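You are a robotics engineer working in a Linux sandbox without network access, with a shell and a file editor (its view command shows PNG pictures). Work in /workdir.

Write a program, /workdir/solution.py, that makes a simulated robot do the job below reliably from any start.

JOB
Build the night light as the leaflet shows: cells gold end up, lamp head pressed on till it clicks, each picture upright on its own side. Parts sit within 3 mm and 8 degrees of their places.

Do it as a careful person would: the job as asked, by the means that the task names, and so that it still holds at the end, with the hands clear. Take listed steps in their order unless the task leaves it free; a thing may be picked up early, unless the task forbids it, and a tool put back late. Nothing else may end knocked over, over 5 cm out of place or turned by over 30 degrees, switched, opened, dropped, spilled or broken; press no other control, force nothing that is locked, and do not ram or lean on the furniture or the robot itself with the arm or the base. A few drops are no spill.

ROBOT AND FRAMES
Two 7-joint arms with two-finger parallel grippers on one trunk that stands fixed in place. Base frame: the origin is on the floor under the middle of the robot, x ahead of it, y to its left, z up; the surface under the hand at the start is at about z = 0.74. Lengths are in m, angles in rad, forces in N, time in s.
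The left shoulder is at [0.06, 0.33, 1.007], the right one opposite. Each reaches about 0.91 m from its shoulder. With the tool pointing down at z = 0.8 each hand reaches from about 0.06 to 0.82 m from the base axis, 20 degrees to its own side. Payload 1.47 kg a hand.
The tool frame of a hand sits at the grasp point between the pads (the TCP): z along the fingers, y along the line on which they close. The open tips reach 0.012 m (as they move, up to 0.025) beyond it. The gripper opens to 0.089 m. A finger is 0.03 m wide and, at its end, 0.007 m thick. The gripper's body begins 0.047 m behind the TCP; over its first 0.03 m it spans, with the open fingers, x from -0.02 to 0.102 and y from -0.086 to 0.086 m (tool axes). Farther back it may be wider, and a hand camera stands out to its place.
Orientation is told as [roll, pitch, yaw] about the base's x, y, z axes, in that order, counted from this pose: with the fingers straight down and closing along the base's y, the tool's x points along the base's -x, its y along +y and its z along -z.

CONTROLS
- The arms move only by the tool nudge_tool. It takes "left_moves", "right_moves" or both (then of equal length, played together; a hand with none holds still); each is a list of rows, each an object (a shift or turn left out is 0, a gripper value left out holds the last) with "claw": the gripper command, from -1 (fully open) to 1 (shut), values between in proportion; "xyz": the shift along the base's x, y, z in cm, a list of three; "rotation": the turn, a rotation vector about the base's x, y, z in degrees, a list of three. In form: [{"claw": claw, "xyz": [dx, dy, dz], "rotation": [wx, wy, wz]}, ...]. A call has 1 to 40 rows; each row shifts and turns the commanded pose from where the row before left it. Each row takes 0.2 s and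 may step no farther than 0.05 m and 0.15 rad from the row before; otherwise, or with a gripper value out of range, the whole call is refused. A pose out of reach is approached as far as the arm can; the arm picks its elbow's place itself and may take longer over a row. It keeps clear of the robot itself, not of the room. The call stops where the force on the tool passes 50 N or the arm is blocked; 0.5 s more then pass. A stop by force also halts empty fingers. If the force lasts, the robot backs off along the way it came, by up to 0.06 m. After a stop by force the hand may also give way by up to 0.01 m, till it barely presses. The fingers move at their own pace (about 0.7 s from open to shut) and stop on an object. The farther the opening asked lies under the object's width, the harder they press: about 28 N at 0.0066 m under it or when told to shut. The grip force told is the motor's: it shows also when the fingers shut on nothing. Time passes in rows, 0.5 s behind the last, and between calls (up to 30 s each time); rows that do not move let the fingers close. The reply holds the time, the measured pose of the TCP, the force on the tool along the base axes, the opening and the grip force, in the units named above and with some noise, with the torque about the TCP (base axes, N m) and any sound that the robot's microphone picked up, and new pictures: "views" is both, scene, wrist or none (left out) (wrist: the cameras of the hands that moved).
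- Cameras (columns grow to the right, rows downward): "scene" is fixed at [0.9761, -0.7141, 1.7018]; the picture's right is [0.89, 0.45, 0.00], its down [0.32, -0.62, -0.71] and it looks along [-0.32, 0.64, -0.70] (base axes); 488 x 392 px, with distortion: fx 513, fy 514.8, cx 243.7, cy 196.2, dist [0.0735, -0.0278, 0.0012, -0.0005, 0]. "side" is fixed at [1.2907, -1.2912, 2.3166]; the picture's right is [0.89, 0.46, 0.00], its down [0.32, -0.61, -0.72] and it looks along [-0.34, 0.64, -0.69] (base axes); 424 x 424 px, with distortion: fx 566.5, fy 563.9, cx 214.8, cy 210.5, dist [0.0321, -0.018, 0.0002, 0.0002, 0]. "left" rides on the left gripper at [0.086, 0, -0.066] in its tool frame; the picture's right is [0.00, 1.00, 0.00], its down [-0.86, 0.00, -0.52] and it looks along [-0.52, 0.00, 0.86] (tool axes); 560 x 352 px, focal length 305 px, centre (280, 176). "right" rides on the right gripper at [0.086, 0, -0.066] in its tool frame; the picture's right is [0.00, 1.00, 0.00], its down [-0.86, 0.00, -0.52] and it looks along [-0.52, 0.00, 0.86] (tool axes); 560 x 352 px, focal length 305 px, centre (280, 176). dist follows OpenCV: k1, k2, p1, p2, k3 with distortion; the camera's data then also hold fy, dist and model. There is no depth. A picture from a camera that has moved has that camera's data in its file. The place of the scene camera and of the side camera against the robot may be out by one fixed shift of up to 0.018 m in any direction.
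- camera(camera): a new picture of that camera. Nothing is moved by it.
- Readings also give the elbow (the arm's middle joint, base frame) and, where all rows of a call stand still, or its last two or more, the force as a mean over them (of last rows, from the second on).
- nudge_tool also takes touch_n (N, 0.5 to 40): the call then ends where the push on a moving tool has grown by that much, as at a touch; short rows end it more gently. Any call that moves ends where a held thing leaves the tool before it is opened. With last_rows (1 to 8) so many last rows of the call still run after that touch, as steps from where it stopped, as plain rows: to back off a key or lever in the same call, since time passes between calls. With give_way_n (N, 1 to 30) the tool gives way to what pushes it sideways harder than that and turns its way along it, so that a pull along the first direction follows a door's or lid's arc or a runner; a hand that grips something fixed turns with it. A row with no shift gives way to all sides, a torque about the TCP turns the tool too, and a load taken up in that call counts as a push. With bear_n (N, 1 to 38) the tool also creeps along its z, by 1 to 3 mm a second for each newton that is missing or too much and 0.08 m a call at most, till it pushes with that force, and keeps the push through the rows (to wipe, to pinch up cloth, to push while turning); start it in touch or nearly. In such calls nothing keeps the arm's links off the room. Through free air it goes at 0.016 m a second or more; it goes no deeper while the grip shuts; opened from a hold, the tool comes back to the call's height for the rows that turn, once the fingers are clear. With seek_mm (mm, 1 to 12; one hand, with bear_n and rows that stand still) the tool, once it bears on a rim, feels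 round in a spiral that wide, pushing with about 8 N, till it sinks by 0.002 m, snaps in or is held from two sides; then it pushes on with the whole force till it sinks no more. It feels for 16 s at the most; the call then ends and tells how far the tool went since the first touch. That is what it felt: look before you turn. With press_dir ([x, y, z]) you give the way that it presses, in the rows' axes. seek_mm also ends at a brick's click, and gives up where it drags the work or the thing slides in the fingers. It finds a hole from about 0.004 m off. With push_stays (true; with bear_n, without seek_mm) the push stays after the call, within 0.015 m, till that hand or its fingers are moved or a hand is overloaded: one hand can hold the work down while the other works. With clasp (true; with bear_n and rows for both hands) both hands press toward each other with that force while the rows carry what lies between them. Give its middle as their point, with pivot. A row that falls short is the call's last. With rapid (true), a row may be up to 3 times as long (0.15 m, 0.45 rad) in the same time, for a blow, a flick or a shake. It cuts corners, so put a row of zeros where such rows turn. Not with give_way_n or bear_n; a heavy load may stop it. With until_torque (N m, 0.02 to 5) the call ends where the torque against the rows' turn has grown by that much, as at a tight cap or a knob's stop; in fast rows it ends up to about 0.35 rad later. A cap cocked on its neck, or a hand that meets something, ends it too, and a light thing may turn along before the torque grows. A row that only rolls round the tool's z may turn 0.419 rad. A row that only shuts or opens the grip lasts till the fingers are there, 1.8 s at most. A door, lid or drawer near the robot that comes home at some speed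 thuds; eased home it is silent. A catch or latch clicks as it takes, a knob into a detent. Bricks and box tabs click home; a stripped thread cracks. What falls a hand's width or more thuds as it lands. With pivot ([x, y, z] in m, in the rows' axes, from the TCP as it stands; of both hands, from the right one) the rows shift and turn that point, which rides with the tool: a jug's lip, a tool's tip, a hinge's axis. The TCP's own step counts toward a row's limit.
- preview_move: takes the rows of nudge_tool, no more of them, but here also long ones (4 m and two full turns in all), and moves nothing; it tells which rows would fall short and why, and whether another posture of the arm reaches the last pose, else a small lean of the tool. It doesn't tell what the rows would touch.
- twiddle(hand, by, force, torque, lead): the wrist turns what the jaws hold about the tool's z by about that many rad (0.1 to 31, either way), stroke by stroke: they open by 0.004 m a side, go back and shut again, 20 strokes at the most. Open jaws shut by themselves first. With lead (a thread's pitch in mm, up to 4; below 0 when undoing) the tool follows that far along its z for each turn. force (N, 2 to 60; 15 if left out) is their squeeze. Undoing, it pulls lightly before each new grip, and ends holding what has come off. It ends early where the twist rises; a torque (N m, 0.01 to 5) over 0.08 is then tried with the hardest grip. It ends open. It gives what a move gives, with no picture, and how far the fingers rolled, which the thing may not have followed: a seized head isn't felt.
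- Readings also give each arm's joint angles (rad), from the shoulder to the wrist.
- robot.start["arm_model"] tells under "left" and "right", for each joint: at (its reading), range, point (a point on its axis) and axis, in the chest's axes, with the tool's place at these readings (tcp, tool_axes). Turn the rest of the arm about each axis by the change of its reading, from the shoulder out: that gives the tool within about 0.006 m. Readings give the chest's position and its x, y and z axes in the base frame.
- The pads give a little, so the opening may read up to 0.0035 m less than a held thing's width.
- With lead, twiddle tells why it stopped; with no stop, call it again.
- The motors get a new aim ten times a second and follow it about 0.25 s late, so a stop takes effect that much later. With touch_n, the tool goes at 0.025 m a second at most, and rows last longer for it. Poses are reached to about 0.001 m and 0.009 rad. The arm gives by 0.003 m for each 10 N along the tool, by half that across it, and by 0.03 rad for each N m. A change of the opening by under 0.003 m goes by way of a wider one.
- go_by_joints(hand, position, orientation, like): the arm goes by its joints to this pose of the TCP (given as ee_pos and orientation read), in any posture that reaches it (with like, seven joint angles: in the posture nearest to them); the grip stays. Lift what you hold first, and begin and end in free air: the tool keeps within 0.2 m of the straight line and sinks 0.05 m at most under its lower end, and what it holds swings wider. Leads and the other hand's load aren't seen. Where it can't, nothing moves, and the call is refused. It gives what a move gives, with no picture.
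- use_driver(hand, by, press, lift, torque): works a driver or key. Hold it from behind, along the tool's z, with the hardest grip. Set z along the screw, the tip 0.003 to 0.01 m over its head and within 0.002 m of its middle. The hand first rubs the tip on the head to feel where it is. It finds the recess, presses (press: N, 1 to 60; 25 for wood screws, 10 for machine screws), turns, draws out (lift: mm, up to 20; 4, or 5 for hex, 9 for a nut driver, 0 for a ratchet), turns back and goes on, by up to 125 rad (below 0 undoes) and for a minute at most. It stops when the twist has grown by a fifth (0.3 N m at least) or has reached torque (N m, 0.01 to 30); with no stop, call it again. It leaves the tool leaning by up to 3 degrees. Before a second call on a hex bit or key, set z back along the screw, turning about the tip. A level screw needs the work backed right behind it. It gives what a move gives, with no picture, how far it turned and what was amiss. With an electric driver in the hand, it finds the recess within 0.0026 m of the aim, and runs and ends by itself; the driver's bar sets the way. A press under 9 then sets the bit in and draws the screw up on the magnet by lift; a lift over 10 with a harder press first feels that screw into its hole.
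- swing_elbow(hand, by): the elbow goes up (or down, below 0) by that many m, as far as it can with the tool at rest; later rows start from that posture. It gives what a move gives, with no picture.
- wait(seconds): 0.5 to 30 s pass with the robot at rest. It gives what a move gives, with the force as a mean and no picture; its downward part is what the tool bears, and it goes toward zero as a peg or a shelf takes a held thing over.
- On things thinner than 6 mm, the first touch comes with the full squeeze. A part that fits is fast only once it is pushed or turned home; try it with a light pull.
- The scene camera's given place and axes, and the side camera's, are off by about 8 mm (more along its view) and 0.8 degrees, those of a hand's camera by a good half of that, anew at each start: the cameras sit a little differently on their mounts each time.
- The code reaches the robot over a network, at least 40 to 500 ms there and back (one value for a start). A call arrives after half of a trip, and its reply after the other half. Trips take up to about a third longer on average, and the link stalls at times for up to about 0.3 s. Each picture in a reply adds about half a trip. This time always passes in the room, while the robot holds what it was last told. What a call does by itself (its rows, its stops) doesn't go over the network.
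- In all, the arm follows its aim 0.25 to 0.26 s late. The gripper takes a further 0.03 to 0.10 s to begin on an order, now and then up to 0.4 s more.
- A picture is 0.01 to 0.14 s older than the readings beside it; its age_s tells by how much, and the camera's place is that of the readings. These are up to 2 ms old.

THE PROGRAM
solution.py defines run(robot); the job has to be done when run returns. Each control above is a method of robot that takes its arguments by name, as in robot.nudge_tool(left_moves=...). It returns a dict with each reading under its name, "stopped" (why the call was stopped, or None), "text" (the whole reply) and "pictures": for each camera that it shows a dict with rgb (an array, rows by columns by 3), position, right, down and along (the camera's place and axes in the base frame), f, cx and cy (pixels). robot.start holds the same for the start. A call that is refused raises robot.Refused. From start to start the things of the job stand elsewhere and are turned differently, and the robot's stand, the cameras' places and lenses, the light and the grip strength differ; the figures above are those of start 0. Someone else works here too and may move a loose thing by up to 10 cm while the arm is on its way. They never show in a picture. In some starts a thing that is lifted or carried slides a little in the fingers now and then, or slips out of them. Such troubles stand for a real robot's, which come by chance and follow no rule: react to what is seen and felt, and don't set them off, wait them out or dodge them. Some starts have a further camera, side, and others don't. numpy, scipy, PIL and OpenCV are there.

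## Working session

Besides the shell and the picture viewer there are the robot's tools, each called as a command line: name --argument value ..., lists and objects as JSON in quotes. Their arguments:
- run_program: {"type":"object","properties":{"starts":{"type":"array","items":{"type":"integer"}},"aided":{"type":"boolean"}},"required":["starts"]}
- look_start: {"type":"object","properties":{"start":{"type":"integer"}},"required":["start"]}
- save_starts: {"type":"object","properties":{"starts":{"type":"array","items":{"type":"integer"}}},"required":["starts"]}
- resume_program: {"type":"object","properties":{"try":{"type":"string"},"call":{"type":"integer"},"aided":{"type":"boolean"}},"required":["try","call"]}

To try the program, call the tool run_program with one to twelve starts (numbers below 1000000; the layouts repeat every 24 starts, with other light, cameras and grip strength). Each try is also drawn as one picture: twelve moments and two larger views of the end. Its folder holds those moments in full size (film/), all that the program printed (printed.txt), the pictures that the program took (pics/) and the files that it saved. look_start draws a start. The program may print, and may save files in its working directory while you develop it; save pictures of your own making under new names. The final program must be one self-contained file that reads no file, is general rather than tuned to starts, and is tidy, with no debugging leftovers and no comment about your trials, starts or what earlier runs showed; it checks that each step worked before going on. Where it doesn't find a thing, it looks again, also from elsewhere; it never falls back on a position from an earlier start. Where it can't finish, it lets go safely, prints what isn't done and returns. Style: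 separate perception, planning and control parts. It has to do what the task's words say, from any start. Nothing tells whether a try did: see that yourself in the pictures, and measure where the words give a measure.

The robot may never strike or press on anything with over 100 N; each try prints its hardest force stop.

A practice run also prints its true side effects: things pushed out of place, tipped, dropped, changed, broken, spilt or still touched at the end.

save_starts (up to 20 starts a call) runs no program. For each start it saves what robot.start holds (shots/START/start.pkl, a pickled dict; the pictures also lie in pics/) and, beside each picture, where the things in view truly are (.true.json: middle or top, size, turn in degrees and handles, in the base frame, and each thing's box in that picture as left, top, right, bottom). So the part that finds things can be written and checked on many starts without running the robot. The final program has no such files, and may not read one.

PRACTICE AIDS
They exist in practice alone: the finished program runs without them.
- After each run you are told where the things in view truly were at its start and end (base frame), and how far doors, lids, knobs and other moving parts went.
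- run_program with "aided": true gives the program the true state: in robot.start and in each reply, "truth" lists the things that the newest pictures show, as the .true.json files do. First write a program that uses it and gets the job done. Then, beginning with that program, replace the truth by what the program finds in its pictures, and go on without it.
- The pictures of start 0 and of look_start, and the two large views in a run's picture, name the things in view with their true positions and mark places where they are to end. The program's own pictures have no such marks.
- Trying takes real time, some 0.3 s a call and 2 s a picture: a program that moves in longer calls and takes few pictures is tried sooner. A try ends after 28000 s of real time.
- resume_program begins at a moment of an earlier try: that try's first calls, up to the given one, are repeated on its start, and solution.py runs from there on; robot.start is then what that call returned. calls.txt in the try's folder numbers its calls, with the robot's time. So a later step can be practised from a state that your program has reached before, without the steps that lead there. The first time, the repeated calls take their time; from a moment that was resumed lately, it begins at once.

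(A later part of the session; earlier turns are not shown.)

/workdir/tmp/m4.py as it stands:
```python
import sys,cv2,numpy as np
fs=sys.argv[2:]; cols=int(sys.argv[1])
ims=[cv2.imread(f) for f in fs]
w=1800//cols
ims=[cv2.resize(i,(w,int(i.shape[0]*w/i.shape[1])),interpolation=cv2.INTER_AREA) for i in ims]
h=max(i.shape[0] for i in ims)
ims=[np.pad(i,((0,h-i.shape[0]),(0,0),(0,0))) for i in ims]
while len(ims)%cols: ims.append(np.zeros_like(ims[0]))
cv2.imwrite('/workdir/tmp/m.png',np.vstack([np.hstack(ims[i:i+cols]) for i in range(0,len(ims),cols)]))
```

run_program --starts '[104,105,106,107,108,109,110,111,112,113,114,115]'

```text
start 104: the program ran to its end; ended at 650 s after 296 calls; force stops 0; side effects: none; picture: runs/013_start104/film.png
truly, at the start (base frame, m): night light base middle [0.599, -0.018, 0.759], turned -26.0 degrees; battery cell middle [0.434, 0.146, 0.77], turned -45.0 degrees; battery cell middle [0.476, 0.104, 0.77], turned -45.0 degrees; grooved post middle [0.473, 0.185, 0.812], turned -45.0 degrees; grooved post middle [0.515, 0.143, 0.812], turned -45.0 degrees; grooved post middle [0.512, 0.224, 0.812], turned -135.0 degrees; grooved post middle [0.554, 0.181, 0.812], turned 45.0 degrees; cat panel middle [0.785, -0.114, 0.8], turned -37.0 degrees; moon panel middle [0.737, -0.178, 0.8], turned -37.0 degrees; cloud panel middle [0.809, -0.082, 0.8], turned -37.0 degrees; star panel middle [0.761, -0.146, 0.8], turned -37.0 degrees; top frame middle [0.396, 0.035, 0.745], turned -41.0 degrees; lantern roof middle [0.66, -0.263, 0.764], turned 83.0 degrees; lamp head middle [0.461, -0.12, 0.771], turned -29.0 degrees; post holder middle [0.494, 0.163, 0.749], turned -45.0 degrees
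truly, at the end (base frame, m): night light base middle [0.599, -0.018, 0.759], turned -26.0 degrees; battery cell middle [0.592, -0.012, 0.784], turned -146.0 degrees; battery cell middle [0.607, -0.019, 0.784], turned 122.0 degrees; grooved post middle [0.577, 0.048, 0.813], turned -116.0 degrees; grooved post middle [0.536, -0.037, 0.813], turned -25.0 degrees; grooved post middle [0.662, 0.007, 0.813], turned 153.0 degrees; grooved post middle [0.621, -0.078, 0.813], turned 64.0 degrees; cat panel middle [0.579, -0.058, 0.814], turned -25.0 degrees; moon panel middle [0.641, -0.036, 0.814], turned 65.0 degrees; cloud panel middle [0.619, 0.027, 0.814], turned -26.0 degrees; star panel middle [0.556, 0.005, 0.814], turned 64.0 degrees; top frame middle [0.599, -0.016, 0.875], turned -26.0 degrees; lantern roof middle [0.599, -0.014, 0.896], turned 64.0 degrees; lamp head middle [0.599, -0.015, 0.802], turned -9.0 degrees
13 parts;

start 105: the program ran to its end; ended at 206 s after 77 calls; force stops 0; side effects: none; picture: runs/013_start105/film.png
truly, at the start (base frame, m): night light base middle [0.599, 0.038, 0.759], turned -38.0 degrees; battery cell middle [0.424, 0.177, 0.77], turned -59.0 degrees; battery cell middle [0.455, 0.126, 0.77], turned -59.0 degrees; grooved post middle [0.471, 0.205, 0.812], turned -59.0 degrees; grooved post middle [0.502, 0.154, 0.812], turned -59.0 degrees; grooved post middle [0.519, 0.233, 0.812], turned -149.0 degrees; grooved post middle [0.549, 0.182, 0.812], turned 31.0 degrees; cat panel middle [0.749, -0.025, 0.8], turned -44.0 degrees; moon panel middle [0.693, -0.083, 0.8], turned -44.0 degrees; cloud panel middle [0.777, 0.003, 0.8], turned -44.0 degrees; star panel middle [0.721, -0.054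, 0.8], turned -44.0 degrees; top frame middle [0.41, 0.004, 0.745], turned -38.0 degrees; lantern roof middle [0.557, -0.153, 0.764], turned -80.0 degrees; lamp head middle [0.744, -0.192, 0.771], turned -160.0 degrees; post holder middle [0.486, 0.178, 0.749], turned -59.0 degrees; panel holder middle [0.735, -0.041, 0.755], turned -44.0 degrees
truly, at the end (base frame, m): night light base middle [0.599, 0.038, 0.759], turned -38.0 degrees; battery cell middle [0.593, 0.046, 0.784], turned 86.0 degrees; battery cell middle [0.506, 0.051, 0.747], turned -75.0 degrees; grooved post middle [0.471, 0.205, 0.812], turned -59.0 degrees; grooved post middle [0.502, 0.154, 0.812], turned -59.0 degrees; grooved post middle [0.519, 0.233, 0.812], turned -149.0 degrees; grooved post middle [0.549, 0.182, 0.812], turned 31.0 degrees; cat panel middle [0.749, -0.025, 0.8], turned -44.0 degrees; moon panel middle [0.693, -0.083, 0.8], turned -44.0 degrees; cloud panel middle [0.777, 0.003, 0.8], turned -44.0 degrees; star panel middle [0.721, -0.054, 0.8], turned -44.0 degrees; top frame middle [0.41, 0.004, 0.745], turned -38.0 degrees; lantern roof middle [0.557, -0.153, 0.764], turned -80.0 degrees; lamp head middle [0.744, -0.192, 0.771], turned -160.0 degrees; panel holder middle [0.735, -0.041, 0.755], turned -44.0 degrees; night light leaflet middle [0.809, 0.214, 0.873], turned -48.0 degrees
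END RuntimeError('lost cell')
1 parts; miss; the cell slipped out of the fingers

start 106: the program ran to its end; ended at 611 s after 313 calls; force stops 0; side effects: none; picture: runs/013_start106/film.png
truly, at the start (base frame, m): night light base middle [0.502, 0.071, 0.759], turned -21.0 degrees; battery cell middle [0.388, 0.242, 0.77], turned -50.0 degrees; battery cell middle [0.427, 0.196, 0.77], turned -50.0 degrees; grooved post middle [0.43, 0.277, 0.812], turned -50.0 degrees; grooved post middle [0.469, 0.231, 0.812], turned -50.0 degrees; grooved post middle [0.472, 0.313, 0.812], turned -140.0 degrees; grooved post middle [0.511, 0.267, 0.812], turned 40.0 degrees; cat panel middle [0.693, 0.016, 0.8], turned -53.0 degrees; moon panel middle [0.629, -0.032, 0.8], turned -53.0 degrees; cloud panel middle [0.725, 0.04, 0.8], turned -53.0 degrees; star panel middle [0.661, -0.008, 0.8], turned -53.0 degrees; top frame middle [0.305, 0.116, 0.745], turned -58.0 degrees; lantern roof middle [0.663, -0.224, 0.764], turned -53.0 degrees; lamp head middle [0.376, 0.001, 0.771], turned 80.0 degrees; post holder middle [0.449, 0.253, 0.749], turned -50.0 degrees; panel holder middle [0.677, 0.003, 0.755], turned -53.0 degrees
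truly, at the end (base frame, m): night light base middle [0.502, 0.071, 0.759], turned -21.0 degrees; battery cell middle [0.51, 0.071, 0.784], turned 143.0 degrees; battery cell middle [0.494, 0.078, 0.784], turned -81.0 degrees; grooved post middle [0.475, 0.136, 0.813], turned -111.0 degrees; grooved post middle [0.441, 0.048, 0.813], turned -22.0 degrees; grooved post middle [0.563, 0.101, 0.813], turned 159.0 degrees; grooved post middle [0.529, 0.013, 0.813], turned 68.0 degrees; cat panel middle [0.484, 0.03, 0.814], turned -22.0 degrees; moon panel middle [0.546, 0.057, 0.814], turned -112.0 degrees; cloud panel middle [0.519, 0.119, 0.814], turned -21.0 degrees; star panel middle [0.458, 0.092, 0.814], turned 68.0 degrees; top frame middle [0.503, 0.073, 0.876], turned -21.0 degrees; lantern roof middle [0.503, 0.073, 0.896], turned -21.0 degrees; lamp head middle [0.502, 0.074, 0.802], turned 73.0 degrees; post holder middle [0.449, 0.253, 0.749], turned -50.0 degrees
13 parts; miss; miss

start 107: the program ran to its end; ended at 594 s after 330 calls; force stops 0; side effects: none; picture: runs/013_start107/film.png
truly, at the start (base frame, m): night light base middle [0.593, -0.008, 0.759], turned -90.0 degrees; battery cell middle [0.637, 0.181, 0.77], turned -81.0 degrees; battery cell middle [0.646, 0.122, 0.77], turned -81.0 degrees; grooved post middle [0.691, 0.19, 0.812], turned -81.0 degrees; grooved post middle [0.701, 0.131, 0.812], turned -81.0 degrees; grooved post middle [0.745, 0.199, 0.812], turned -171.0 degrees; grooved post middle [0.755, 0.139, 0.812], turned 9.0 degrees; cat panel middle [0.707, -0.206, 0.8], turned -87.0 degrees; moon panel middle [0.627, -0.21, 0.8], turned -87.0 degrees; cloud panel middle [0.747,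 -0.204, 0.8], turned -87.0 degrees; star panel middle [0.667, -0.208, 0.8], turned -87.0 degrees; top frame middle [0.526, 0.139, 0.745], turned -95.0 degrees; lantern roof middle [0.49, -0.206, 0.764], turned -104.0 degrees; lamp head middle [0.467, -0.081, 0.771], turned -108.0 degrees; post holder middle [0.695, 0.159, 0.749], turned -81.0 degrees; panel holder middle [0.686, -0.208, 0.755], turned -87.0 degrees
truly, at the end (base frame, m): night light base middle [0.592, -0.008, 0.759], turned -90.0 degrees; battery cell middle [0.596, 0.002, 0.784], turned 150.0 degrees; battery cell middle [0.596, -0.016, 0.784], turned 60.0 degrees; grooved post middle [0.548, 0.04, 0.813], turned -90.0 degrees; grooved post middle [0.642, 0.04, 0.813], turned -180.0 degrees; grooved post middle [0.643, -0.054, 0.813], turned 90.0 degrees; grooved post middle [0.548, -0.054, 0.813], turned 3.0 degrees; cat panel middle [0.548, -0.007, 0.814], turned -90.0 degrees; moon panel middle [0.596, -0.053, 0.814], turned 180.0 degrees; cloud panel middle [0.642, -0.007, 0.814], turned -90.0 degrees; star panel middle [0.595, 0.039, 0.814], turned 180.0 degrees; top frame middle [0.594, -0.006, 0.875], turned -180.0 degrees; lantern roof middle [0.594, -0.007, 0.896], turned -90.0 degrees; lamp head middle [0.595, -0.007, 0.802], turned -94.0 degrees
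13 parts; miss; miss; miss

start 108: the program ran to its end; ended at 552 s after 282 calls; force stops 0; side effects: none; picture: runs/013_start108/film.png
truly, at the start (base frame, m): night light base middle [0.548, 0.025, 0.759], turned -92.0 degrees; battery cell middle [0.586, 0.214, 0.77], turned -97.0 degrees; battery cell middle [0.579, 0.154, 0.77], turned -97.0 degrees; grooved post middle [0.641, 0.207, 0.812], turned -97.0 degrees; grooved post middle [0.634, 0.148, 0.812], turned -97.0 degrees; grooved post middle [0.695, 0.201, 0.812], turned 173.0 degrees; grooved post middle [0.689, 0.141, 0.812], turned -7.0 degrees; cat panel middle [0.665, -0.175, 0.8], turned -106.0 degrees; moon panel middle [0.588, -0.153, 0.8], turned -106.0 degrees; cloud panel middle [0.703, -0.187, 0.8], turned -106.0 degrees; star panel middle [0.626, -0.164, 0.8], turned -106.0 degrees; top frame middle [0.45, 0.188, 0.745], turned -103.0 degrees; lantern roof middle [0.457, -0.225, 0.764], turned 43.0 degrees; lamp head middle [0.404, -0.104, 0.771], turned -14.0 degrees; panel holder middle [0.644, -0.17, 0.755], turned -106.0 degrees; post holder middle [0.636, 0.177, 0.749], turned -97.0 degrees
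truly, at the end (base frame, m): night light base middle [0.548, 0.025, 0.759], turned -92.0 degrees; battery cell middle [0.551, 0.035, 0.784], turned 103.0 degrees; battery cell middle [0.55, 0.017, 0.784], turned 28.0 degrees; grooved post middle [0.506, 0.075, 0.813], turned -92.0 degrees; grooved post middle [0.6, 0.071, 0.813], turned 178.0 degrees; grooved post middle [0.596, -0.023, 0.813], turned 88.0 degrees; grooved post middle [0.502, -0.02, 0.813], turned -3.0 degrees; cat panel middle [0.504, 0.029, 0.814], turned -92.0 degrees; moon panel middle [0.549, -0.022, 0.814], turned 178.0 degrees; cloud panel middle [0.598, 0.024, 0.814], turned -92.0 degrees; star panel middle [0.553, 0.073, 0.814], turned 178.0 degrees; top frame middle [0.55, 0.027, 0.875], turned 178.0 degrees; lantern roof middle [0.551, 0.026, 0.896], turned 88.0 degrees; lamp head middle [0.55, 0.026, 0.802], turned -2.0 degrees
13 parts;

start 109: the program ran to its end; ended at 265 s after 137 calls; force stops 0; side effects: none; picture: runs/013_start109/film.png
truly, at the start (base frame, m): night light base middle [0.483, 0.454, 0.759], turned 7.0 degrees; battery cell middle [0.296, 0.427, 0.77], turned -1.0 degrees; battery cell middle [0.356, 0.426, 0.77], turned -1.0 degrees; grooved post middle [0.297, 0.482, 0.812], turned -1.0 degrees; grooved post middle [0.357, 0.481, 0.812], turned -1.0 degrees; grooved post middle [0.298, 0.537, 0.812], turned -91.0 degrees; grooved post middle [0.358, 0.536, 0.812], turned 89.0 degrees; cat panel middle [0.667, 0.508, 0.8], turned -2.0 degrees; moon panel middle [0.665, 0.428, 0.8], turned -2.0 degrees; cloud panel middle [0.669, 0.548, 0.8], turned -2.0 degrees; star panel middle [0.666, 0.468, 0.8], turned -2.0 degrees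; top frame middle [0.353, 0.289, 0.745], turned -160.0 degrees; lantern roof middle [0.717, 0.333, 0.764], turned 37.0 degrees; lamp head middle [0.517, 0.306, 0.771], turned -120.0 degrees; post holder middle [0.328, 0.48, 0.749], turned -1.0 degrees; night light leaflet middle [0.481, 0.746, 0.873], turned -14.0 degrees
truly, at the end (base frame, m): night light base middle [0.482, 0.454, 0.759], turned 7.0 degrees; battery cell middle [0.489, 0.458, 0.784], turned -61.0 degrees; battery cell middle [0.473, 0.455, 0.784], turned -53.0 degrees; grooved post middle [0.44, 0.404, 0.813], turned 7.0 degrees; grooved post middle [0.357, 0.481, 0.812], turned -1.0 degrees; grooved post middle [0.291, 0.503, 0.767], turned 167.0 degrees; grooved post middle [0.367, 0.536, 0.812], turned 89.0 degrees; cat panel middle [0.667, 0.508, 0.8], turned -2.0 degrees; moon panel middle [0.665, 0.428, 0.8], turned -2.0 degrees; cloud panel middle [0.669, 0.548, 0.8], turned -2.0 degrees; star panel middle [0.666, 0.468, 0.8], turned -2.0 degrees; top frame middle [0.353, 0.289, 0.745], turned -160.0 degrees; lantern roof middle [0.717, 0.333, 0.764], turned 37.0 degrees; lamp head middle [0.481, 0.457, 0.802], turned -98.0 degrees; panel holder middle [0.668, 0.488, 0.755], turned -2.0 degrees; night light leaflet middle [0.481, 0.746, 0.873], turned -14.0 degrees
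END RuntimeError('lost post')
4 parts; miss; miss; the post slipped out of the fingers

start 110: the program ran to its end; ended at 561 s after 274 calls; force stops 0; side effects: none; picture: runs/013_start110/film.png
truly, at the start (base frame, m): night light base middle [0.61, 0.073, 0.759], turned -47.0 degrees; battery cell middle [0.457, 0.203, 0.77], turned -43.0 degrees; battery cell middle [0.502, 0.162, 0.77], turned -43.0 degrees; grooved post middle [0.495, 0.243, 0.812], turned -43.0 degrees; grooved post middle [0.539, 0.203, 0.812], turned -43.0 degrees; grooved post middle [0.532, 0.284, 0.812], turned -133.0 degrees; grooved post middle [0.576, 0.243, 0.812], turned 47.0 degrees; cat panel middle [0.771, -0.027, 0.8], turned -56.0 degrees; moon panel middle [0.705, -0.072, 0.8], turned -56.0 degrees; cloud panel middle [0.804, -0.005, 0.8], turned -56.0 degrees; star panel middle [0.738, -0.05, 0.8], turned -56.0 degrees; top frame middle [0.375, 0.099, 0.745], turned -36.0 degrees; lantern roof middle [0.693, -0.208, 0.764], turned 123.0 degrees; lamp head middle [0.561, -0.108, 0.771], turned -41.0 degrees; post holder middle [0.517, 0.222, 0.749], turned -43.0 degrees; panel holder middle [0.754, -0.04, 0.755], turned -56.0 degrees
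truly, at the end (base frame, m): night light base middle [0.61, 0.073, 0.759], turned -47.0 degrees; battery cell middle [0.606, 0.081, 0.784], turned 59.0 degrees; battery cell middle [0.618, 0.07, 0.784], turned 73.0 degrees; grooved post middle [0.614, 0.142, 0.813], turned -137.0 degrees; grooved post middle [0.545, 0.077, 0.813], turned -46.0 degrees; grooved post middle [0.678, 0.073, 0.813], turned 134.0 degrees; grooved post middle [0.609, 0.009, 0.813], turned 43.0 degrees; cat panel middle [0.577, 0.044, 0.814], turned -47.0 degrees; moon panel middle [0.643, 0.041, 0.814], turned 43.0 degrees; cloud panel middle [0.646, 0.107, 0.814], turned -47.0 degrees; star panel middle [0.579, 0.11, 0.814], turned 43.0 degrees; top frame middle [0.612, 0.075, 0.875], turned -47.0 degrees; lantern roof middle [0.612, 0.076, 0.896], turned 133.0 degrees; lamp head middle [0.612, 0.075, 0.802], turned -28.0 degrees
13 parts;

start 111: the program ran to its end; ended at 605 s after 306 calls; force stops 0; side effects: none; picture: runs/013_start111/film.png
truly, at the start (base frame, m): night light base middle [0.635, -0.067, 0.759], turned 95.0 degrees; battery cell middle [0.51, 0.086, 0.77], turned -33.0 degrees; battery cell middle [0.561, 0.054, 0.77], turned -33.0 degrees; grooved post middle [0.54, 0.132, 0.812], turned -33.0 degrees; grooved post middle [0.59, 0.1, 0.812], turned -33.0 degrees; grooved post middle [0.57, 0.179, 0.812], turned -123.0 degrees; grooved post middle [0.62, 0.146, 0.812], turned 57.0 degrees; cat panel middle [0.801, -0.128, 0.8], turned -47.0 degrees; moon panel middle [0.742, -0.183, 0.8], turned -47.0 degrees; cloud panel middle [0.83, -0.101, 0.8], turned -47.0 degrees; star panel middle [0.771, -0.156, 0.8], turned -47.0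 degrees; top frame middle [0.438, -0.02, 0.745], turned 47.0 degrees; lantern roof middle [0.728, -0.322, 0.764], turned 64.0 degrees; lamp head middle [0.534, -0.159, 0.771], turned 42.0 degrees; post holder middle [0.565, 0.115, 0.749], turned -33.0 degrees
truly, at the end (base frame, m): night light base middle [0.633, -0.066, 0.759], turned 95.0 degrees; battery cell middle [0.63, -0.076, 0.784], turned -55.0 degrees; battery cell middle [0.629, -0.059, 0.784], turned -146.0 degrees; grooved post middle [0.579, -0.024, 0.813], turned -85.0 degrees; grooved post middle [0.68, -0.11, 0.813], turned 96.0 degrees; grooved post middle [0.672, -0.016, 0.813], turned -176.0 degrees; grooved post middle [0.587, -0.118, 0.813], turned 6.0 degrees; cat panel middle [0.677, -0.062, 0.814], turned -85.0 degrees; moon panel middle [0.626, -0.02, 0.814], turned 5.0 degrees; cloud panel middle [0.583, -0.072, 0.814], turned -85.0 degrees; star panel middle [0.634, -0.114, 0.814], turned 5.0 degrees; top frame middle [0.631, -0.068, 0.875], turned 5.0 degrees; lantern roof middle [0.629, -0.067, 0.896], turned 95.0 degrees; lamp head middle [0.63, -0.068, 0.802], turned 46.0 degrees
13 parts; miss

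start 112: the program ran to its end; ended at 693 s after 322 calls; force stops 0; side effects: none; picture: runs/013_start112/film.png
truly, at the start (base frame, m): night light base middle [0.568, -0.025, 0.759], turned -41.0 degrees; battery cell middle [0.459, 0.165, 0.77], turned -51.0 degrees; battery cell middle [0.497, 0.118, 0.77], turned -51.0 degrees; grooved post middle [0.502, 0.2, 0.812], turned -51.0 degrees; grooved post middle [0.54, 0.153, 0.812], turned -51.0 degrees; grooved post middle [0.545, 0.234, 0.812], turned -141.0 degrees; grooved post middle [0.583, 0.188, 0.812], turned 39.0 degrees; cat panel middle [0.766, -0.072, 0.8], turned -39.0 degrees; moon panel middle [0.716, -0.134, 0.8], turned -39.0 degrees; cloud panel middle [0.791, -0.041, 0.8], turned -39.0 degrees; star panel middle [0.741, -0.103, 0.8], turned -39.0 degrees; top frame middle [0.388, 0.014, 0.745], turned -45.0 degrees; lantern roof middle [0.654, -0.241, 0.764], turned -61.0 degrees; lamp head middle [0.517, -0.162, 0.771], turned 21.0 degrees; post holder middle [0.521, 0.175, 0.749], turned -51.0 degrees
truly, at the end (base frame, m): night light base middle [0.567, -0.026, 0.759], turned -42.0 degrees; battery cell middle [0.562, -0.018, 0.784], turned 48.0 degrees; battery cell middle [0.575, -0.029, 0.784], turned 79.0 degrees; grooved post middle [0.564, 0.043, 0.813], turned -132.0 degrees; grooved post middle [0.502, -0.027, 0.813], turned -42.0 degrees; grooved post middle [0.635, -0.019, 0.813], turned 137.0 degrees; grooved post middle [0.572, -0.09, 0.813], turned 49.0 degrees; cat panel middle [0.537, -0.058, 0.814], turned -42.0 degrees; moon panel middle [0.603, -0.054, 0.814], turned 48.0 degrees; cloud panel middle [0.599, 0.012, 0.814], turned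 -42.0 degrees; star panel middle [0.533, 0.009, 0.814], turned 48.0 degrees; top frame middle [0.568, -0.025, 0.875], turned -42.0 degrees; lantern roof middle [0.568, -0.023, 0.896], turned -42.0 degrees; lamp head middle [0.569, -0.023, 0.802], turned 39.0 degrees
13 parts; miss; miss; miss; miss; miss

start 113: the program ran to its end; ended at 568 s after 302 calls; force stops 0; side effects: none; picture: runs/013_start113/film.png
truly, at the start (base frame, m): night light base middle [0.64, 0.009, 0.759], turned -98.0 degrees; battery cell middle [0.463, 0.138, 0.77], turned -45.0 degrees; battery cell middle [0.506, 0.096, 0.77], turned -45.0 degrees; grooved post middle [0.502, 0.177, 0.812], turned -45.0 degrees; grooved post middle [0.544, 0.135, 0.812], turned -45.0 degrees; grooved post middle [0.541, 0.216, 0.812], turned -135.0 degrees; grooved post middle [0.583, 0.173, 0.812], turned 45.0 degrees; cat panel middle [0.763, -0.111, 0.8], turned -46.0 degrees; moon panel middle [0.706, -0.166, 0.8], turned -46.0 degrees; cloud panel middle [0.792, -0.083, 0.8], turned -46.0 degrees; star panel middle [0.735, -0.139, 0.8], turned -46.0 degrees; top frame middle [0.397, 0.032, 0.745], turned 51.0 degrees; lantern roof middle [0.674, -0.281, 0.764], turned -100.0 degrees; lamp head middle [0.495, -0.088, 0.771], turned 59.0 degrees; post holder middle [0.523, 0.155, 0.749], turned -45.0 degrees; panel holder middle [0.749, -0.126, 0.755], turned -46.0 degrees
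truly, at the end (base frame, m): night light base middle [0.64, 0.01, 0.759], turned -98.0 degrees; battery cell middle [0.644, 0.018, 0.784], turned 141.0 degrees; battery cell middle [0.642, 0.002, 0.784], turned -9.0 degrees; grooved post middle [0.603, 0.064, 0.813], turned -99.0 degrees; grooved post middle [0.59, -0.03, 0.813], turned -8.0 degrees; grooved post middle [0.697, 0.05, 0.813], turned 172.0 degrees; grooved post middle [0.683, -0.043, 0.813], turned 81.0 degrees; cat panel middle [0.596, 0.017, 0.814], turned 82.0 degrees; moon panel middle [0.637, -0.036, 0.814], turned -8.0 degrees; cloud panel middle [0.69, 0.003, 0.814], turned -98.0 degrees; star panel middle [0.65, 0.057, 0.814], turned -9.0 degrees; top frame middle [0.644, 0.01, 0.875], turned -8.0 degrees; lantern roof middle [0.644, 0.011, 0.896], turned -98.0 degrees; lamp head middle [0.643, 0.01, 0.802], turned 80.0 degrees
13 parts; miss; miss

start 114: the program ran to its end; ended at 561 s after 281 calls; force stops 0; side effects: none; picture: runs/013_start114/film.png
truly, at the start (base frame, m): night light base middle [0.593, 0.012, 0.759], turned -51.0 degrees; battery cell middle [0.484, 0.178, 0.77], turned -42.0 degrees; battery cell middle [0.529, 0.138, 0.77], turned -42.0 degrees; grooved post middle [0.521, 0.219, 0.812], turned -42.0 degrees; grooved post middle [0.566, 0.179, 0.812], turned -42.0 degrees; grooved post middle [0.558, 0.26, 0.812], turned -132.0 degrees; grooved post middle [0.603, 0.22, 0.812], turned 48.0 degrees; cat panel middle [0.765, -0.064, 0.8], turned -58.0 degrees; moon panel middle [0.697, -0.106, 0.8], turned -58.0 degrees; cloud panel middle [0.799, -0.043, 0.8], turned -58.0 degrees; star panel middle [0.731, -0.085, 0.8],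 turned -58.0 degrees; top frame middle [0.423, 0.079, 0.745], turned -49.0 degrees; lantern roof middle [0.687, -0.252, 0.764], turned -41.0 degrees; lamp head middle [0.53, -0.11, 0.771], turned 6.0 degrees; post holder middle [0.544, 0.197, 0.749], turned -42.0 degrees; panel holder middle [0.748, -0.075, 0.755], turned -58.0 degrees
truly, at the end (base frame, m): night light base middle [0.593, 0.012, 0.759], turned -51.0 degrees; battery cell middle [0.59, 0.021, 0.784], turned -171.0 degrees; battery cell middle [0.6, 0.008, 0.784], turned 84.0 degrees; grooved post middle [0.602, 0.081, 0.813], turned -141.0 degrees; grooved post middle [0.528, 0.022, 0.813], turned -51.0 degrees; grooved post middle [0.661, 0.008, 0.813], turned 129.0 degrees; grooved post middle [0.587, -0.051, 0.813], turned 39.0 degrees; cat panel middle [0.558, -0.015, 0.814], turned -51.0 degrees; moon panel middle [0.624, -0.021, 0.814], turned 39.0 degrees; cloud panel middle [0.631, 0.044, 0.814], turned -51.0 degrees; star panel middle [0.565, 0.051, 0.814], turned -141.0 degrees; top frame middle [0.595, 0.014, 0.876], turned -51.0 degrees; lantern roof middle [0.594, 0.015, 0.896], turned -51.0 degrees; lamp head middle [0.595, 0.015, 0.802], turned 15.0 degrees
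13 parts; miss; miss

start 115: the program ran to its end; ended at 623 s after 275 calls; force stops 0; side effects: none; picture: runs/013_start115/film.png
truly, at the start (base frame, m): night light base middle [0.606, -0.087, 0.759], turned -70.0 degrees; battery cell middle [0.497, 0.096, 0.77], turned -54.0 degrees; battery cell middle [0.533, 0.048, 0.77], turned -54.0 degrees; grooved post middle [0.541, 0.129, 0.812], turned -54.0 degrees; grooved post middle [0.577, 0.08, 0.812], turned -54.0 degrees; grooved post middle [0.585, 0.161, 0.812], turned -144.0 degrees; grooved post middle [0.621, 0.113, 0.812], turned 36.0 degrees; cat panel middle [0.82, -0.16, 0.8], turned -55.0 degrees; moon panel middle [0.754, -0.205, 0.8], turned -55.0 degrees; cloud panel middle [0.852, -0.137, 0.8], turned -55.0 degrees; star panel middle [0.787, -0.182, 0.8], turned -55.0 degrees; top frame middle [0.413, 0.007, 0.745], turned -42.0 degrees; lantern roof middle [0.671, -0.296, 0.764], turned 106.0 degrees; lamp head middle [0.554, -0.238, 0.771], turned -10.0 degrees; post holder middle [0.559, 0.103, 0.749], turned -54.0 degrees; panel holder middle [0.803, -0.172, 0.755], turned -55.0 degrees
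truly, at the end (base frame, m): night light base middle [0.606, -0.087, 0.759], turned -70.0 degrees; battery cell middle [0.606, -0.077, 0.784], turned 170.0 degrees; battery cell middle [0.612, -0.093, 0.784], turned 155.0 degrees; grooved post middle [0.669, -0.113, 0.813], turned 110.0 degrees; grooved post middle [0.549, -0.057, 0.813], turned -69.0 degrees; grooved post middle [0.637, -0.024, 0.813], turned -160.0 degrees; grooved post middle [0.581, -0.145, 0.813], turned 20.0 degrees; cat panel middle [0.565, -0.101, 0.814], turned -70.0 degrees; moon panel middle [0.625, -0.129, 0.814], turned 20.0 degrees; cloud panel middle [0.653, -0.069, 0.814], turned -70.0 degrees; star panel middle [0.592, -0.041, 0.814], turned 21.0 degrees; top frame middle [0.609, -0.086, 0.876], turned -70.0 degrees; lantern roof middle [0.609, -0.085, 0.896], turned 110.0 degrees; lamp head middle [0.609, -0.085, 0.802], turned -5.0 degrees
13 parts;
```

```bash
cd /workdir
tail -48 runs/013_start105/log.txt | cut -c1-260 | grep -v '^left_\|^right_\|^  File\|^    [a-z]' ; echo; tail -40 runs/013_start109/log.txt | cut -c1-260| grep -v '^left_\|^right_\|^  File\|^    [a-z]'; ls runs/013_start105/*lost* runs/013_start109/*lost*
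```

```text
      #67 r 1r [0. 0. 0.]  {'views': 'wrist'} -> [447.5 125.2 823.3] F [ 0.2 -0.1  0.1] g 0.0146  t 183.8 
in hand [0.0126 0.0199 0.4743] [-0.0353  0.0052 -0.0042] 0.9103
   shown 8 held
      #68 r 3r [  0.   0. 100.]   -> [448.3 124.8 923.1] F [-0.8  0.7 -0.7] g 0.0146  t 185.8 
      #69 r 0r [0 0 0]  go_by_joints e[-0.8  1.4  0.3] q[ 0.56  0.72  0.04  1.13 -0.03  1.29 -1.86] -> [610.5  32.5 923.6] F [ 0.9  0.  -0.2] g 0.0001 stopped (right hand): the held thing left the tool; the commanded pose t 190 
SETBACK the cell slipped out of the fingers
SETBACK the cell slipped out of the fingers
LOST cell [0.6053 0.0362 0.8708] , -0.2]
chest position: [0.0, 0.0, 1.0071]
chest axes: [[1.0, 0.0, 0.0], [0.0, 1.0, 0.0], [0.0, 0.0, 1.0]]
stopped (right hand): the held thing left the tool; the commanded pose is now the measured one
      #70 r 0r [0 0 0]  go_by_joints e[-0.5  0.3  0.2] q[ 0.62  0.12 -0.03  1.96  0.01  0.52 -0.01] -> [ 572.1   14.4 1019. ] F [-0.8  0.5 -0.1] g 0.0001  t 193.3 
      #71 r 1r [0. 0. 0.]  {'views': 'wrist'} -> [ 572.8   13.5 1019.1] F [-0.3 -0.1  0.1] g 0.0001  t 194.5 
   shown 9 lost
      #72 r 0r [0 0 0]  go_by_joints e[ 1.  -0.7 -0. ] q[ 0.73  0.09  0.08  2.01 -0.01  0.51  0.  ] -> [ 479.4  106.6 1018.9] F [-0.1 -0.8 -0.5] g 0.0001  t 196.9 
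      #73 r 1r [0. 0. 0.]  {'views': 'wrist'} -> [ 478.4  107.5 1019.2] F [ 0.1  0.  -0.1] g 0.0001  t 198.8 
   shown 10 lost
      #74 r 0r [0 0 0]  go_by_joints e[ 0.4 -1.  -0.4] q[ 0.56 -0.34 -0.03  2.45 -0.01  0.48  0.  ] -> [ 472.   -85.2 1018.5] F [ 0.  -0.7 -0.5] g 0.0001  t 200.8 
      #75 r 1r [0. 0. 0.]  {'views': 'wrist'} -> [ 471.5  -84.5 1019.2] F [-0.   0.1  0.1] g 0.0001  t 202 
   shown 11 lost
      #76 r 0r [0 0 0]  go_by_joints e[ 0.5  0.2 -0.5] q[ 0.53  0.41 -0.02  1.56  0.02  0.63 -0.01] -> [ 671.6   17.  1018.5] F [-0.3  0.4 -0.3] g 0.0001  t 204.4 
      #77 r 1r [0. 0. 0.]  {'views': 'wrist'} -> [ 671.3   17.2 1018.9] F [-0.1 -0.3  0.2] g 0.0001  t 205.6 
   shown 12 lost
Traceback (most recent call last):
RuntimeError: lost cell


chest position: [0.0, -0.0001, 1.007]
chest axes: [[1.0, -0.0001, 0.0], [0.0001, 1.0, 0.0], [0.0, 0.0, 1.0]]
heard: thud
stopped (left hand): the held thing left the tool; the commanded pose is now the measured one
      #130 l 0r [0 0 0]  go_by_joints e[-0.   0.   0.7] q[-0.39 -0.43  0.02  2.52  0.03  0.51 -0.02] -> [ 481.5  494.9 1018.9] F [ 0.5 -0.1  0.2] g 0  t 257 
      #131 l 1r [0. 0. 0.]  {'views': 'wrist'} -> [ 481.6  494.9 1017.8] F [-0.1  0.3 -0. ] g 0  t 257.8 
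   shown 25 lost
      #132 l 0r [0 0 0]  go_by_joints e[-0.4  0.6 -0.4] q[-0.66 -0.58 -0.    2.64 -0.01  0.55  0.01] -> [ 386.7  585.1 1017.9] F [-0.5  0.3  0.7] g 0  t 259.2 
      #133 l 1r [0. 0. 0.]  {'views': 'wrist'} -> [ 386.9  584.9 1017.8] F [-0.2  0.1 -0. ] g 0  t 260.1 
   shown 26 lost
      #134 l 0r [0 0 0]  go_by_joints e[-0.  -0.8  0.1] q[-0.22 -0.74  0.    2.73  0.    0.61  0.  ] -> [ 430.2  411.4 1018.3] F [ 0.1  0.7 -0.5] g 0  t 261.7 
      #135 l 1r [0. 0. 0.]  {'views': 'wrist'} -> [ 430.2  412.1 1018.1] F [-0.3 -0.1  0. ] g 0  t 262.5 
   shown 27 lost
      #136 l 0r [0 0 0]  go_by_joints e[ 0.1 -0.   0. ] q[-0.27 -0.1  -0.04  2.23 -0.    0.48  0.  ] -> [ 580.3  496.8 1018.2] F [0.1 0.5 0. ] g 0  t 264.4 
      #137 l 1r [0. 0. 0.]  {'views': 'wrist'} -> [ 580.3  496.9 1018.3] F [-0.  -0.   0.2] g 0  t 265.3 
   shown 28 lost
Traceback (most recent call last):
RuntimeError: lost post

runs/013_start105/o009_lost.jpg
runs/013_start105/o010_lost.jpg
runs/013_start105/o011_lost.jpg
runs/013_start105/o012_lost.jpg
runs/013_start109/o025_lost.jpg
runs/013_start109/o026_lost.jpg
runs/013_start109/o027_lost.jpg
runs/013_start109/o028_lost.jpg
```

```bash
cd /workdir && grep -B16 'SETBACK' runs/013_start109/log.txt | head -24 | cut -c1-260; grep -B14 '#67' runs/013_start105/log.txt | cut -c1-200; python3 tmp/m4.py 2 runs/013_start105/o009_lost.jpg runs/013_start105/o010_lost.jpg runs/013_start109/o025_lost.jpg runs/013_start109/o026_lost.jpg
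```

```text
== post left [0. 0. 0.] 0.018
      #120 l 1r [ 0.  0. 20.]   -> [441.1 405.1 923.6] F [-0.5 -0.1  0.2] g 0.0302  t 241 
      #121 l 0r [0 0 0]  go_by_joints e[-0.4 -0.3 -0.3] q[-0.71 -0.49 -0.    2.63 -0.    1.    0.84] -> [297.3 536.2 922.6] F [-0.2 -1.   0.1] g 0.0302  t 242.9 
      #122 l 1r [  0.4   0.3 -19.7]   -> [297.6 536.3 903.2] F [0.6 0.6 0.8] g 0.0302  t 243.8 
      #123 l 1r [0. 0. 0.]  {'views': 'wrist'} -> [297.6 536.2 903.2] F [-0.  -0.2 -0. ] g 0.0302  t 244.6 
follow post holder [0.0318 0.1149 0.    ] -0.08748 0.9335 404
   shown 23 pick
      #124 l 9r [  0.    0.  -40.3]  {'touch_n': 4} -> [297.5 537.1 863.1] F [-0.3 -1.   0.7] g 0.0302  t 247.3 
      #125 l 1r [0 0 0] (1)  -> [298.1 537.3 863.2] F [-0.   0.2  0. ] g 0.0179  t 248.4 
gripped 0.0179 [ -0.87   0.31 105.16] [  0.     0.   104.82]
      #126 l 5r [ 0.  0. 24.]   -> [298.  536.5 887.4] F [ 0.2  0.1 -0.3] g 0.0179  t 250.2 
      #127 l 1r [0. 0. 0.]  {'views': 'wrist'} -> [297.7 536.5 887. ] F [ 0.2 -0.1 -0.2] g 0.0179  t 251.1 
in hand [ 0.1  -0.26 -4.74] [-0.1203 -0.0332  0.0319] 0.806
   shown 24 held
      #128 l 4r [  0.   0. 140.]   -> [ 297.7  537.8 1025.6] F [0.5 0.8 0.1] g 0.0179  t 252.9 
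      #129 l 0r [0 0 0]  go_by_joints e[-2.1  0.2  0.3] q[-0.39  0.05  0.02  1.81 -0.    1.28 -0.22] -> [ 519.9  509.7 1027.3] F [-0.1 -0.5  0.8] g 0 stopped (left hand): the held thing left the tool; the commanded pose  t 255.2 heard: thud
SETBACK the post slipped out of the fingers
SETBACK the post slipped out of the fingers
== cell right [0. 0. 0.] 0.014
      #58 l 0r [0 0 0]  go_by_joints e[-0.3 -0.1  0.3] q[-0.39 -0.62 -0.02  2.24 -0.01  1.52 -0.41] -> [ 330.1  450.1 1090.1] F [0.4 0.6 0.5] g 0.0265  t 166.7 
      #59 r 0r [0 0 0]  go_by_joints e[ 0.3 -1.3  0.1] q[ 0.85  0.49  0.02  1.58 -0.01  1.07  0.86] -> [448.  124.4 898. ] F [0.6 0.1 0. ] g 0.0888  t 170.1 
      #60 r 1r [0. 0. 0.]  {'views': 'wrist'} -> [447.5 126.1 897.2] F [-0.2  0.2  0.2] g 0.0888  t 171.9 
follow post holder [-0.0282  0.0996  0.    ] -0.05425 0.8265 514
      #61 r 2r [  0.2  -0.3 -58.6]   -> [448.  125.2 838.5] F [-0.3 -0.5 -0.1] g 0.0888  t 173.6 
      #62 r 1r [0 0 0] (0.4157)  -> [447.9 125.  838.7] F [-0.1  0.2  0.3] g 0.0256  t 175.3 
      #63 r 1r [0. 0. 0.]  {'views': 'wrist'} -> [447.9 125.  838.7] F [ 0.2  0.1 -0.2] g 0.0256  t 176.4 
follow post holder [ 0.0952 -0.2812  0.    ] 0.005761 0.7857 385
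   shown 7 pick
      #64 r 8r [  0.   0. -40.]  {'touch_n': 4} -> [448.5 125.7 799. ] F [-0.3 -0.2  0.6] g 0.0256  t 179.3 
      #65 r 1r [0 0 0] (1)  -> [448.5 125.6 799.3] F [ 0.2 -0.  -0.2] g 0.0146  t 180.7 
gripped 0.0146 [ 5.97 -0.01 53.44] [ 7.    0.   52.86]
      #66 r 5r [ 0.  0. 24.]   -> [447.5 125.3 823.8] F [ 0.2 -0.2 -0.1] g 0.0146  t 182.6 
      #67 r 1r [0. 0. 0.]  {'views': 'wrist'} -> [447.5 125.2 823.3] F [ 0.2 -0.1  0.1] g 0.0146  t 183.8 
```

View /workdir/tmp/m.png

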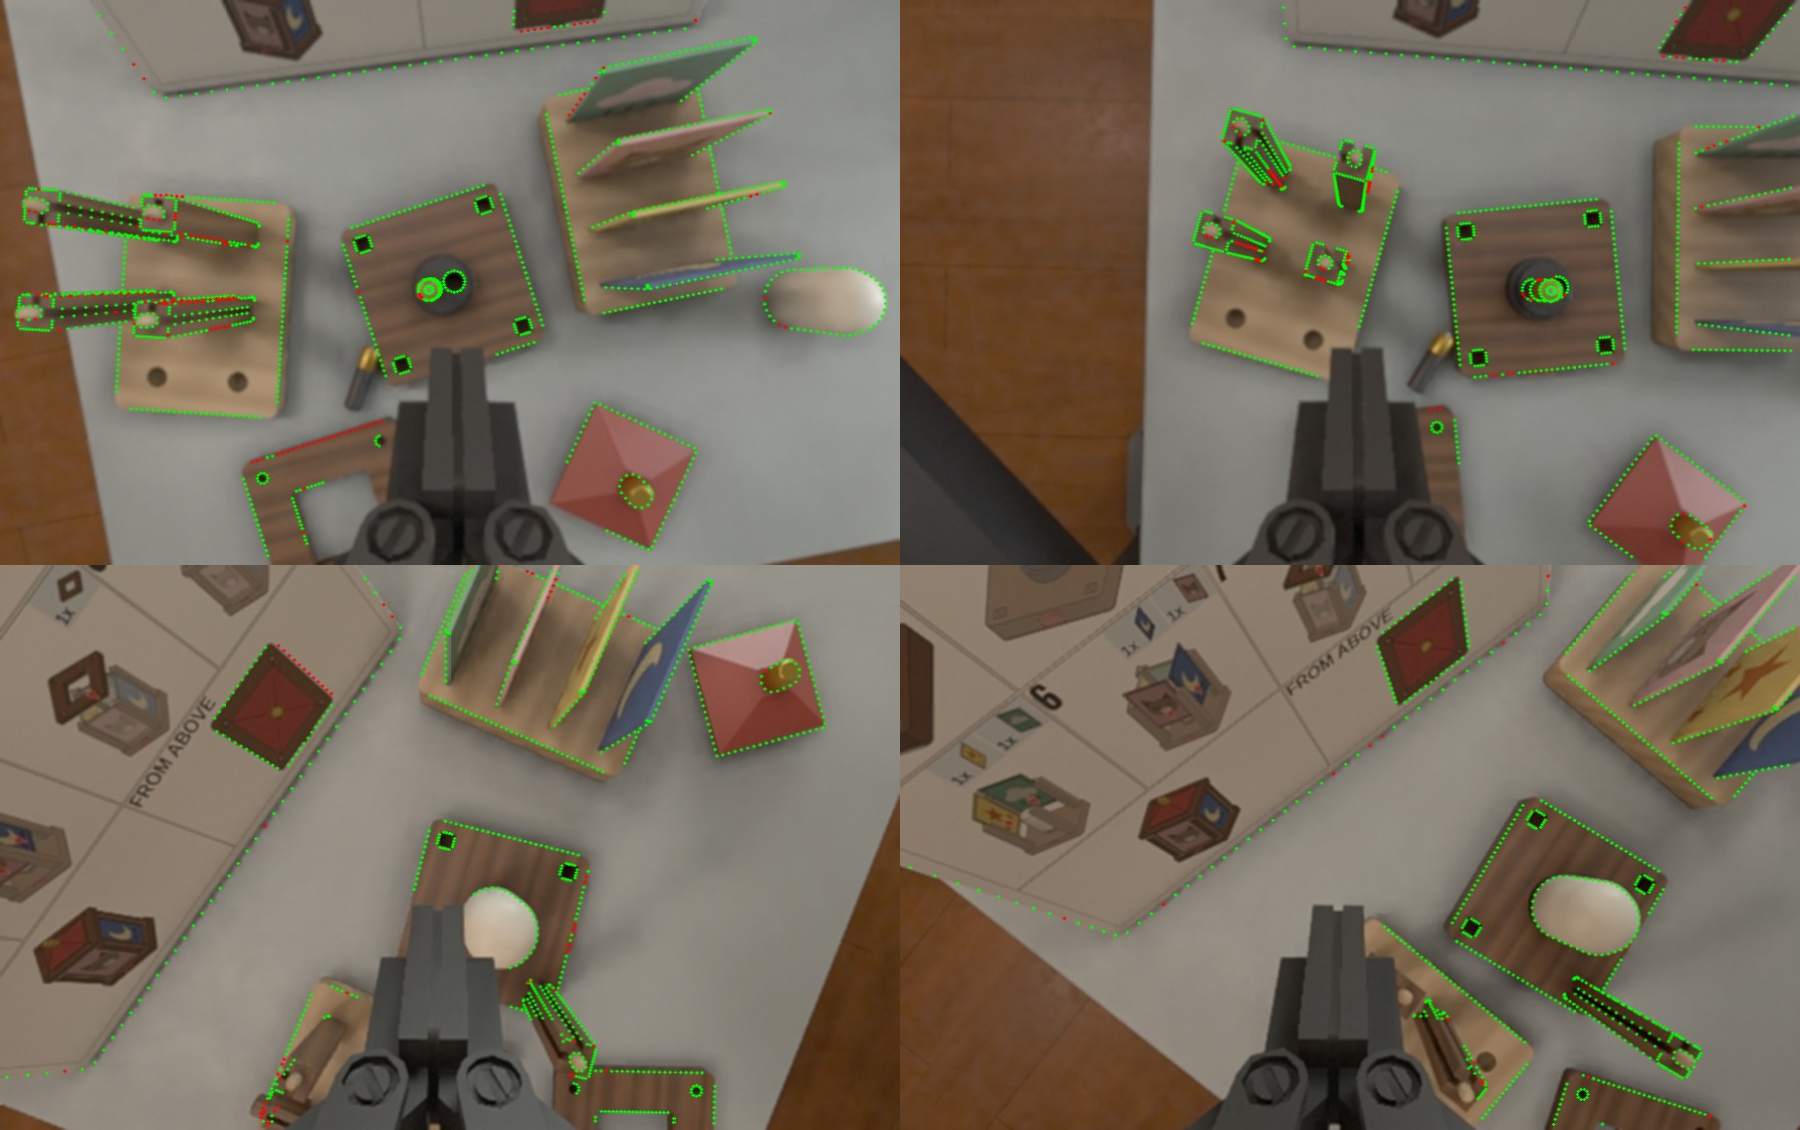

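View /workdir/runs/013_start109/film.png

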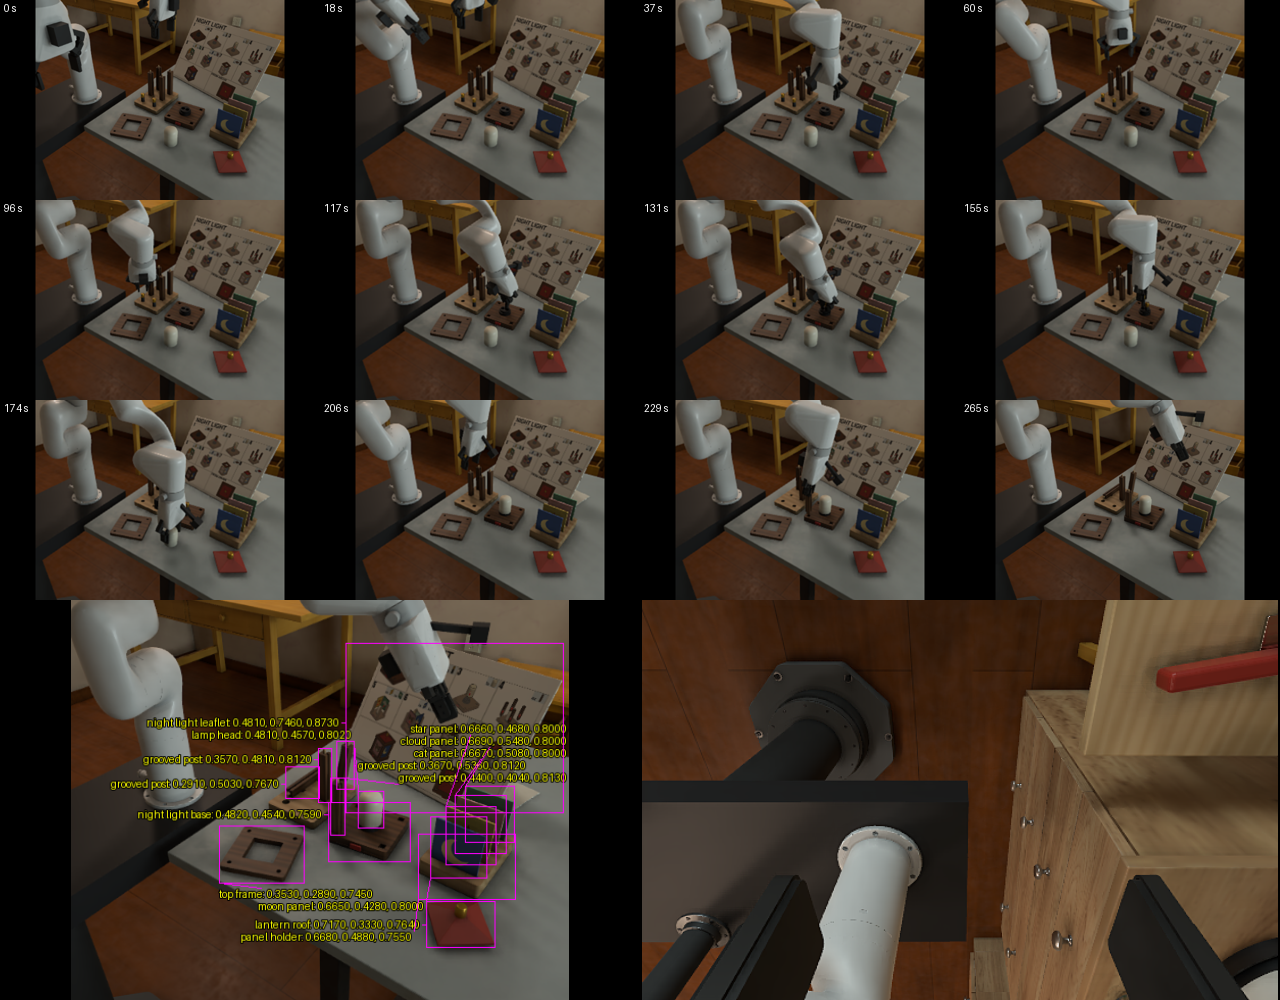

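```bash
cd /workdir && for r in runs/013_start1*; do echo -n "$r: "; grep '^in hand' $r/log.txt | sed 's/[][]/ /g' | awk '{ if ($5>1.5||$5<-1.5||$3>1.5||$3<-1.5||$4>1.5||$4<-1.5) printf "(%.1f %.1f %.1f) ", $3,$4,$5 } END {print ""}'; done; grep -c gone runs/013*/log.txt | tr '\n' ' '
```

```text
runs/013_start104: (-0.3 0.2 -1.5) (-0.0 0.5 1.7) 
runs/013_start105: 
runs/013_start106: (-0.2 -0.1 5.3) 
runs/013_start107: 
runs/013_start108: (-0.2 -0.1 -2.7) (0.2 0.4 1.6) (-0.1 0.1 -6.8) (-0.2 0.0 -14.8) 
runs/013_start109: (0.1 -0.3 -4.7) 
runs/013_start110: (-0.1 -1.2 -2.4) (0.1 1.4 3.8) (0.3 -0.2 2.7) 
runs/013_start111: (0.0 -0.8 -2.5) (-0.4 1.9 -8.7) (0.1 -1.5 -1.2) (0.1 -0.4 1.6) 
runs/013_start112: (-1.0 -2.6 -1.4) (0.0 2.9 3.3) 
runs/013_start113: (1.2 -2.1 -1.5) (0.0 0.1 -4.8) (-0.1 3.8 3.3) 
runs/013_start114: 
runs/013_start115: (-0.0 1.8 2.3) (0.1 0.7 3.4) (1.9 -0.1 0.1) 
runs/013_start104/log.txt:0 runs/013_start105/log.txt:0 runs/013_start106/log.txt:0 runs/013_start107/log.txt:0 runs/013_start108/log.txt:0 runs/013_start109/log.txt:0 runs/013_start110/log.txt:0 runs/013_start111/log.txt:0 runs/013_start112/log.txt:0 runs/013_start113/log.txt:0 runs/013_start114/log.txt:0 runs/013_start115/log.txt:0 
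```

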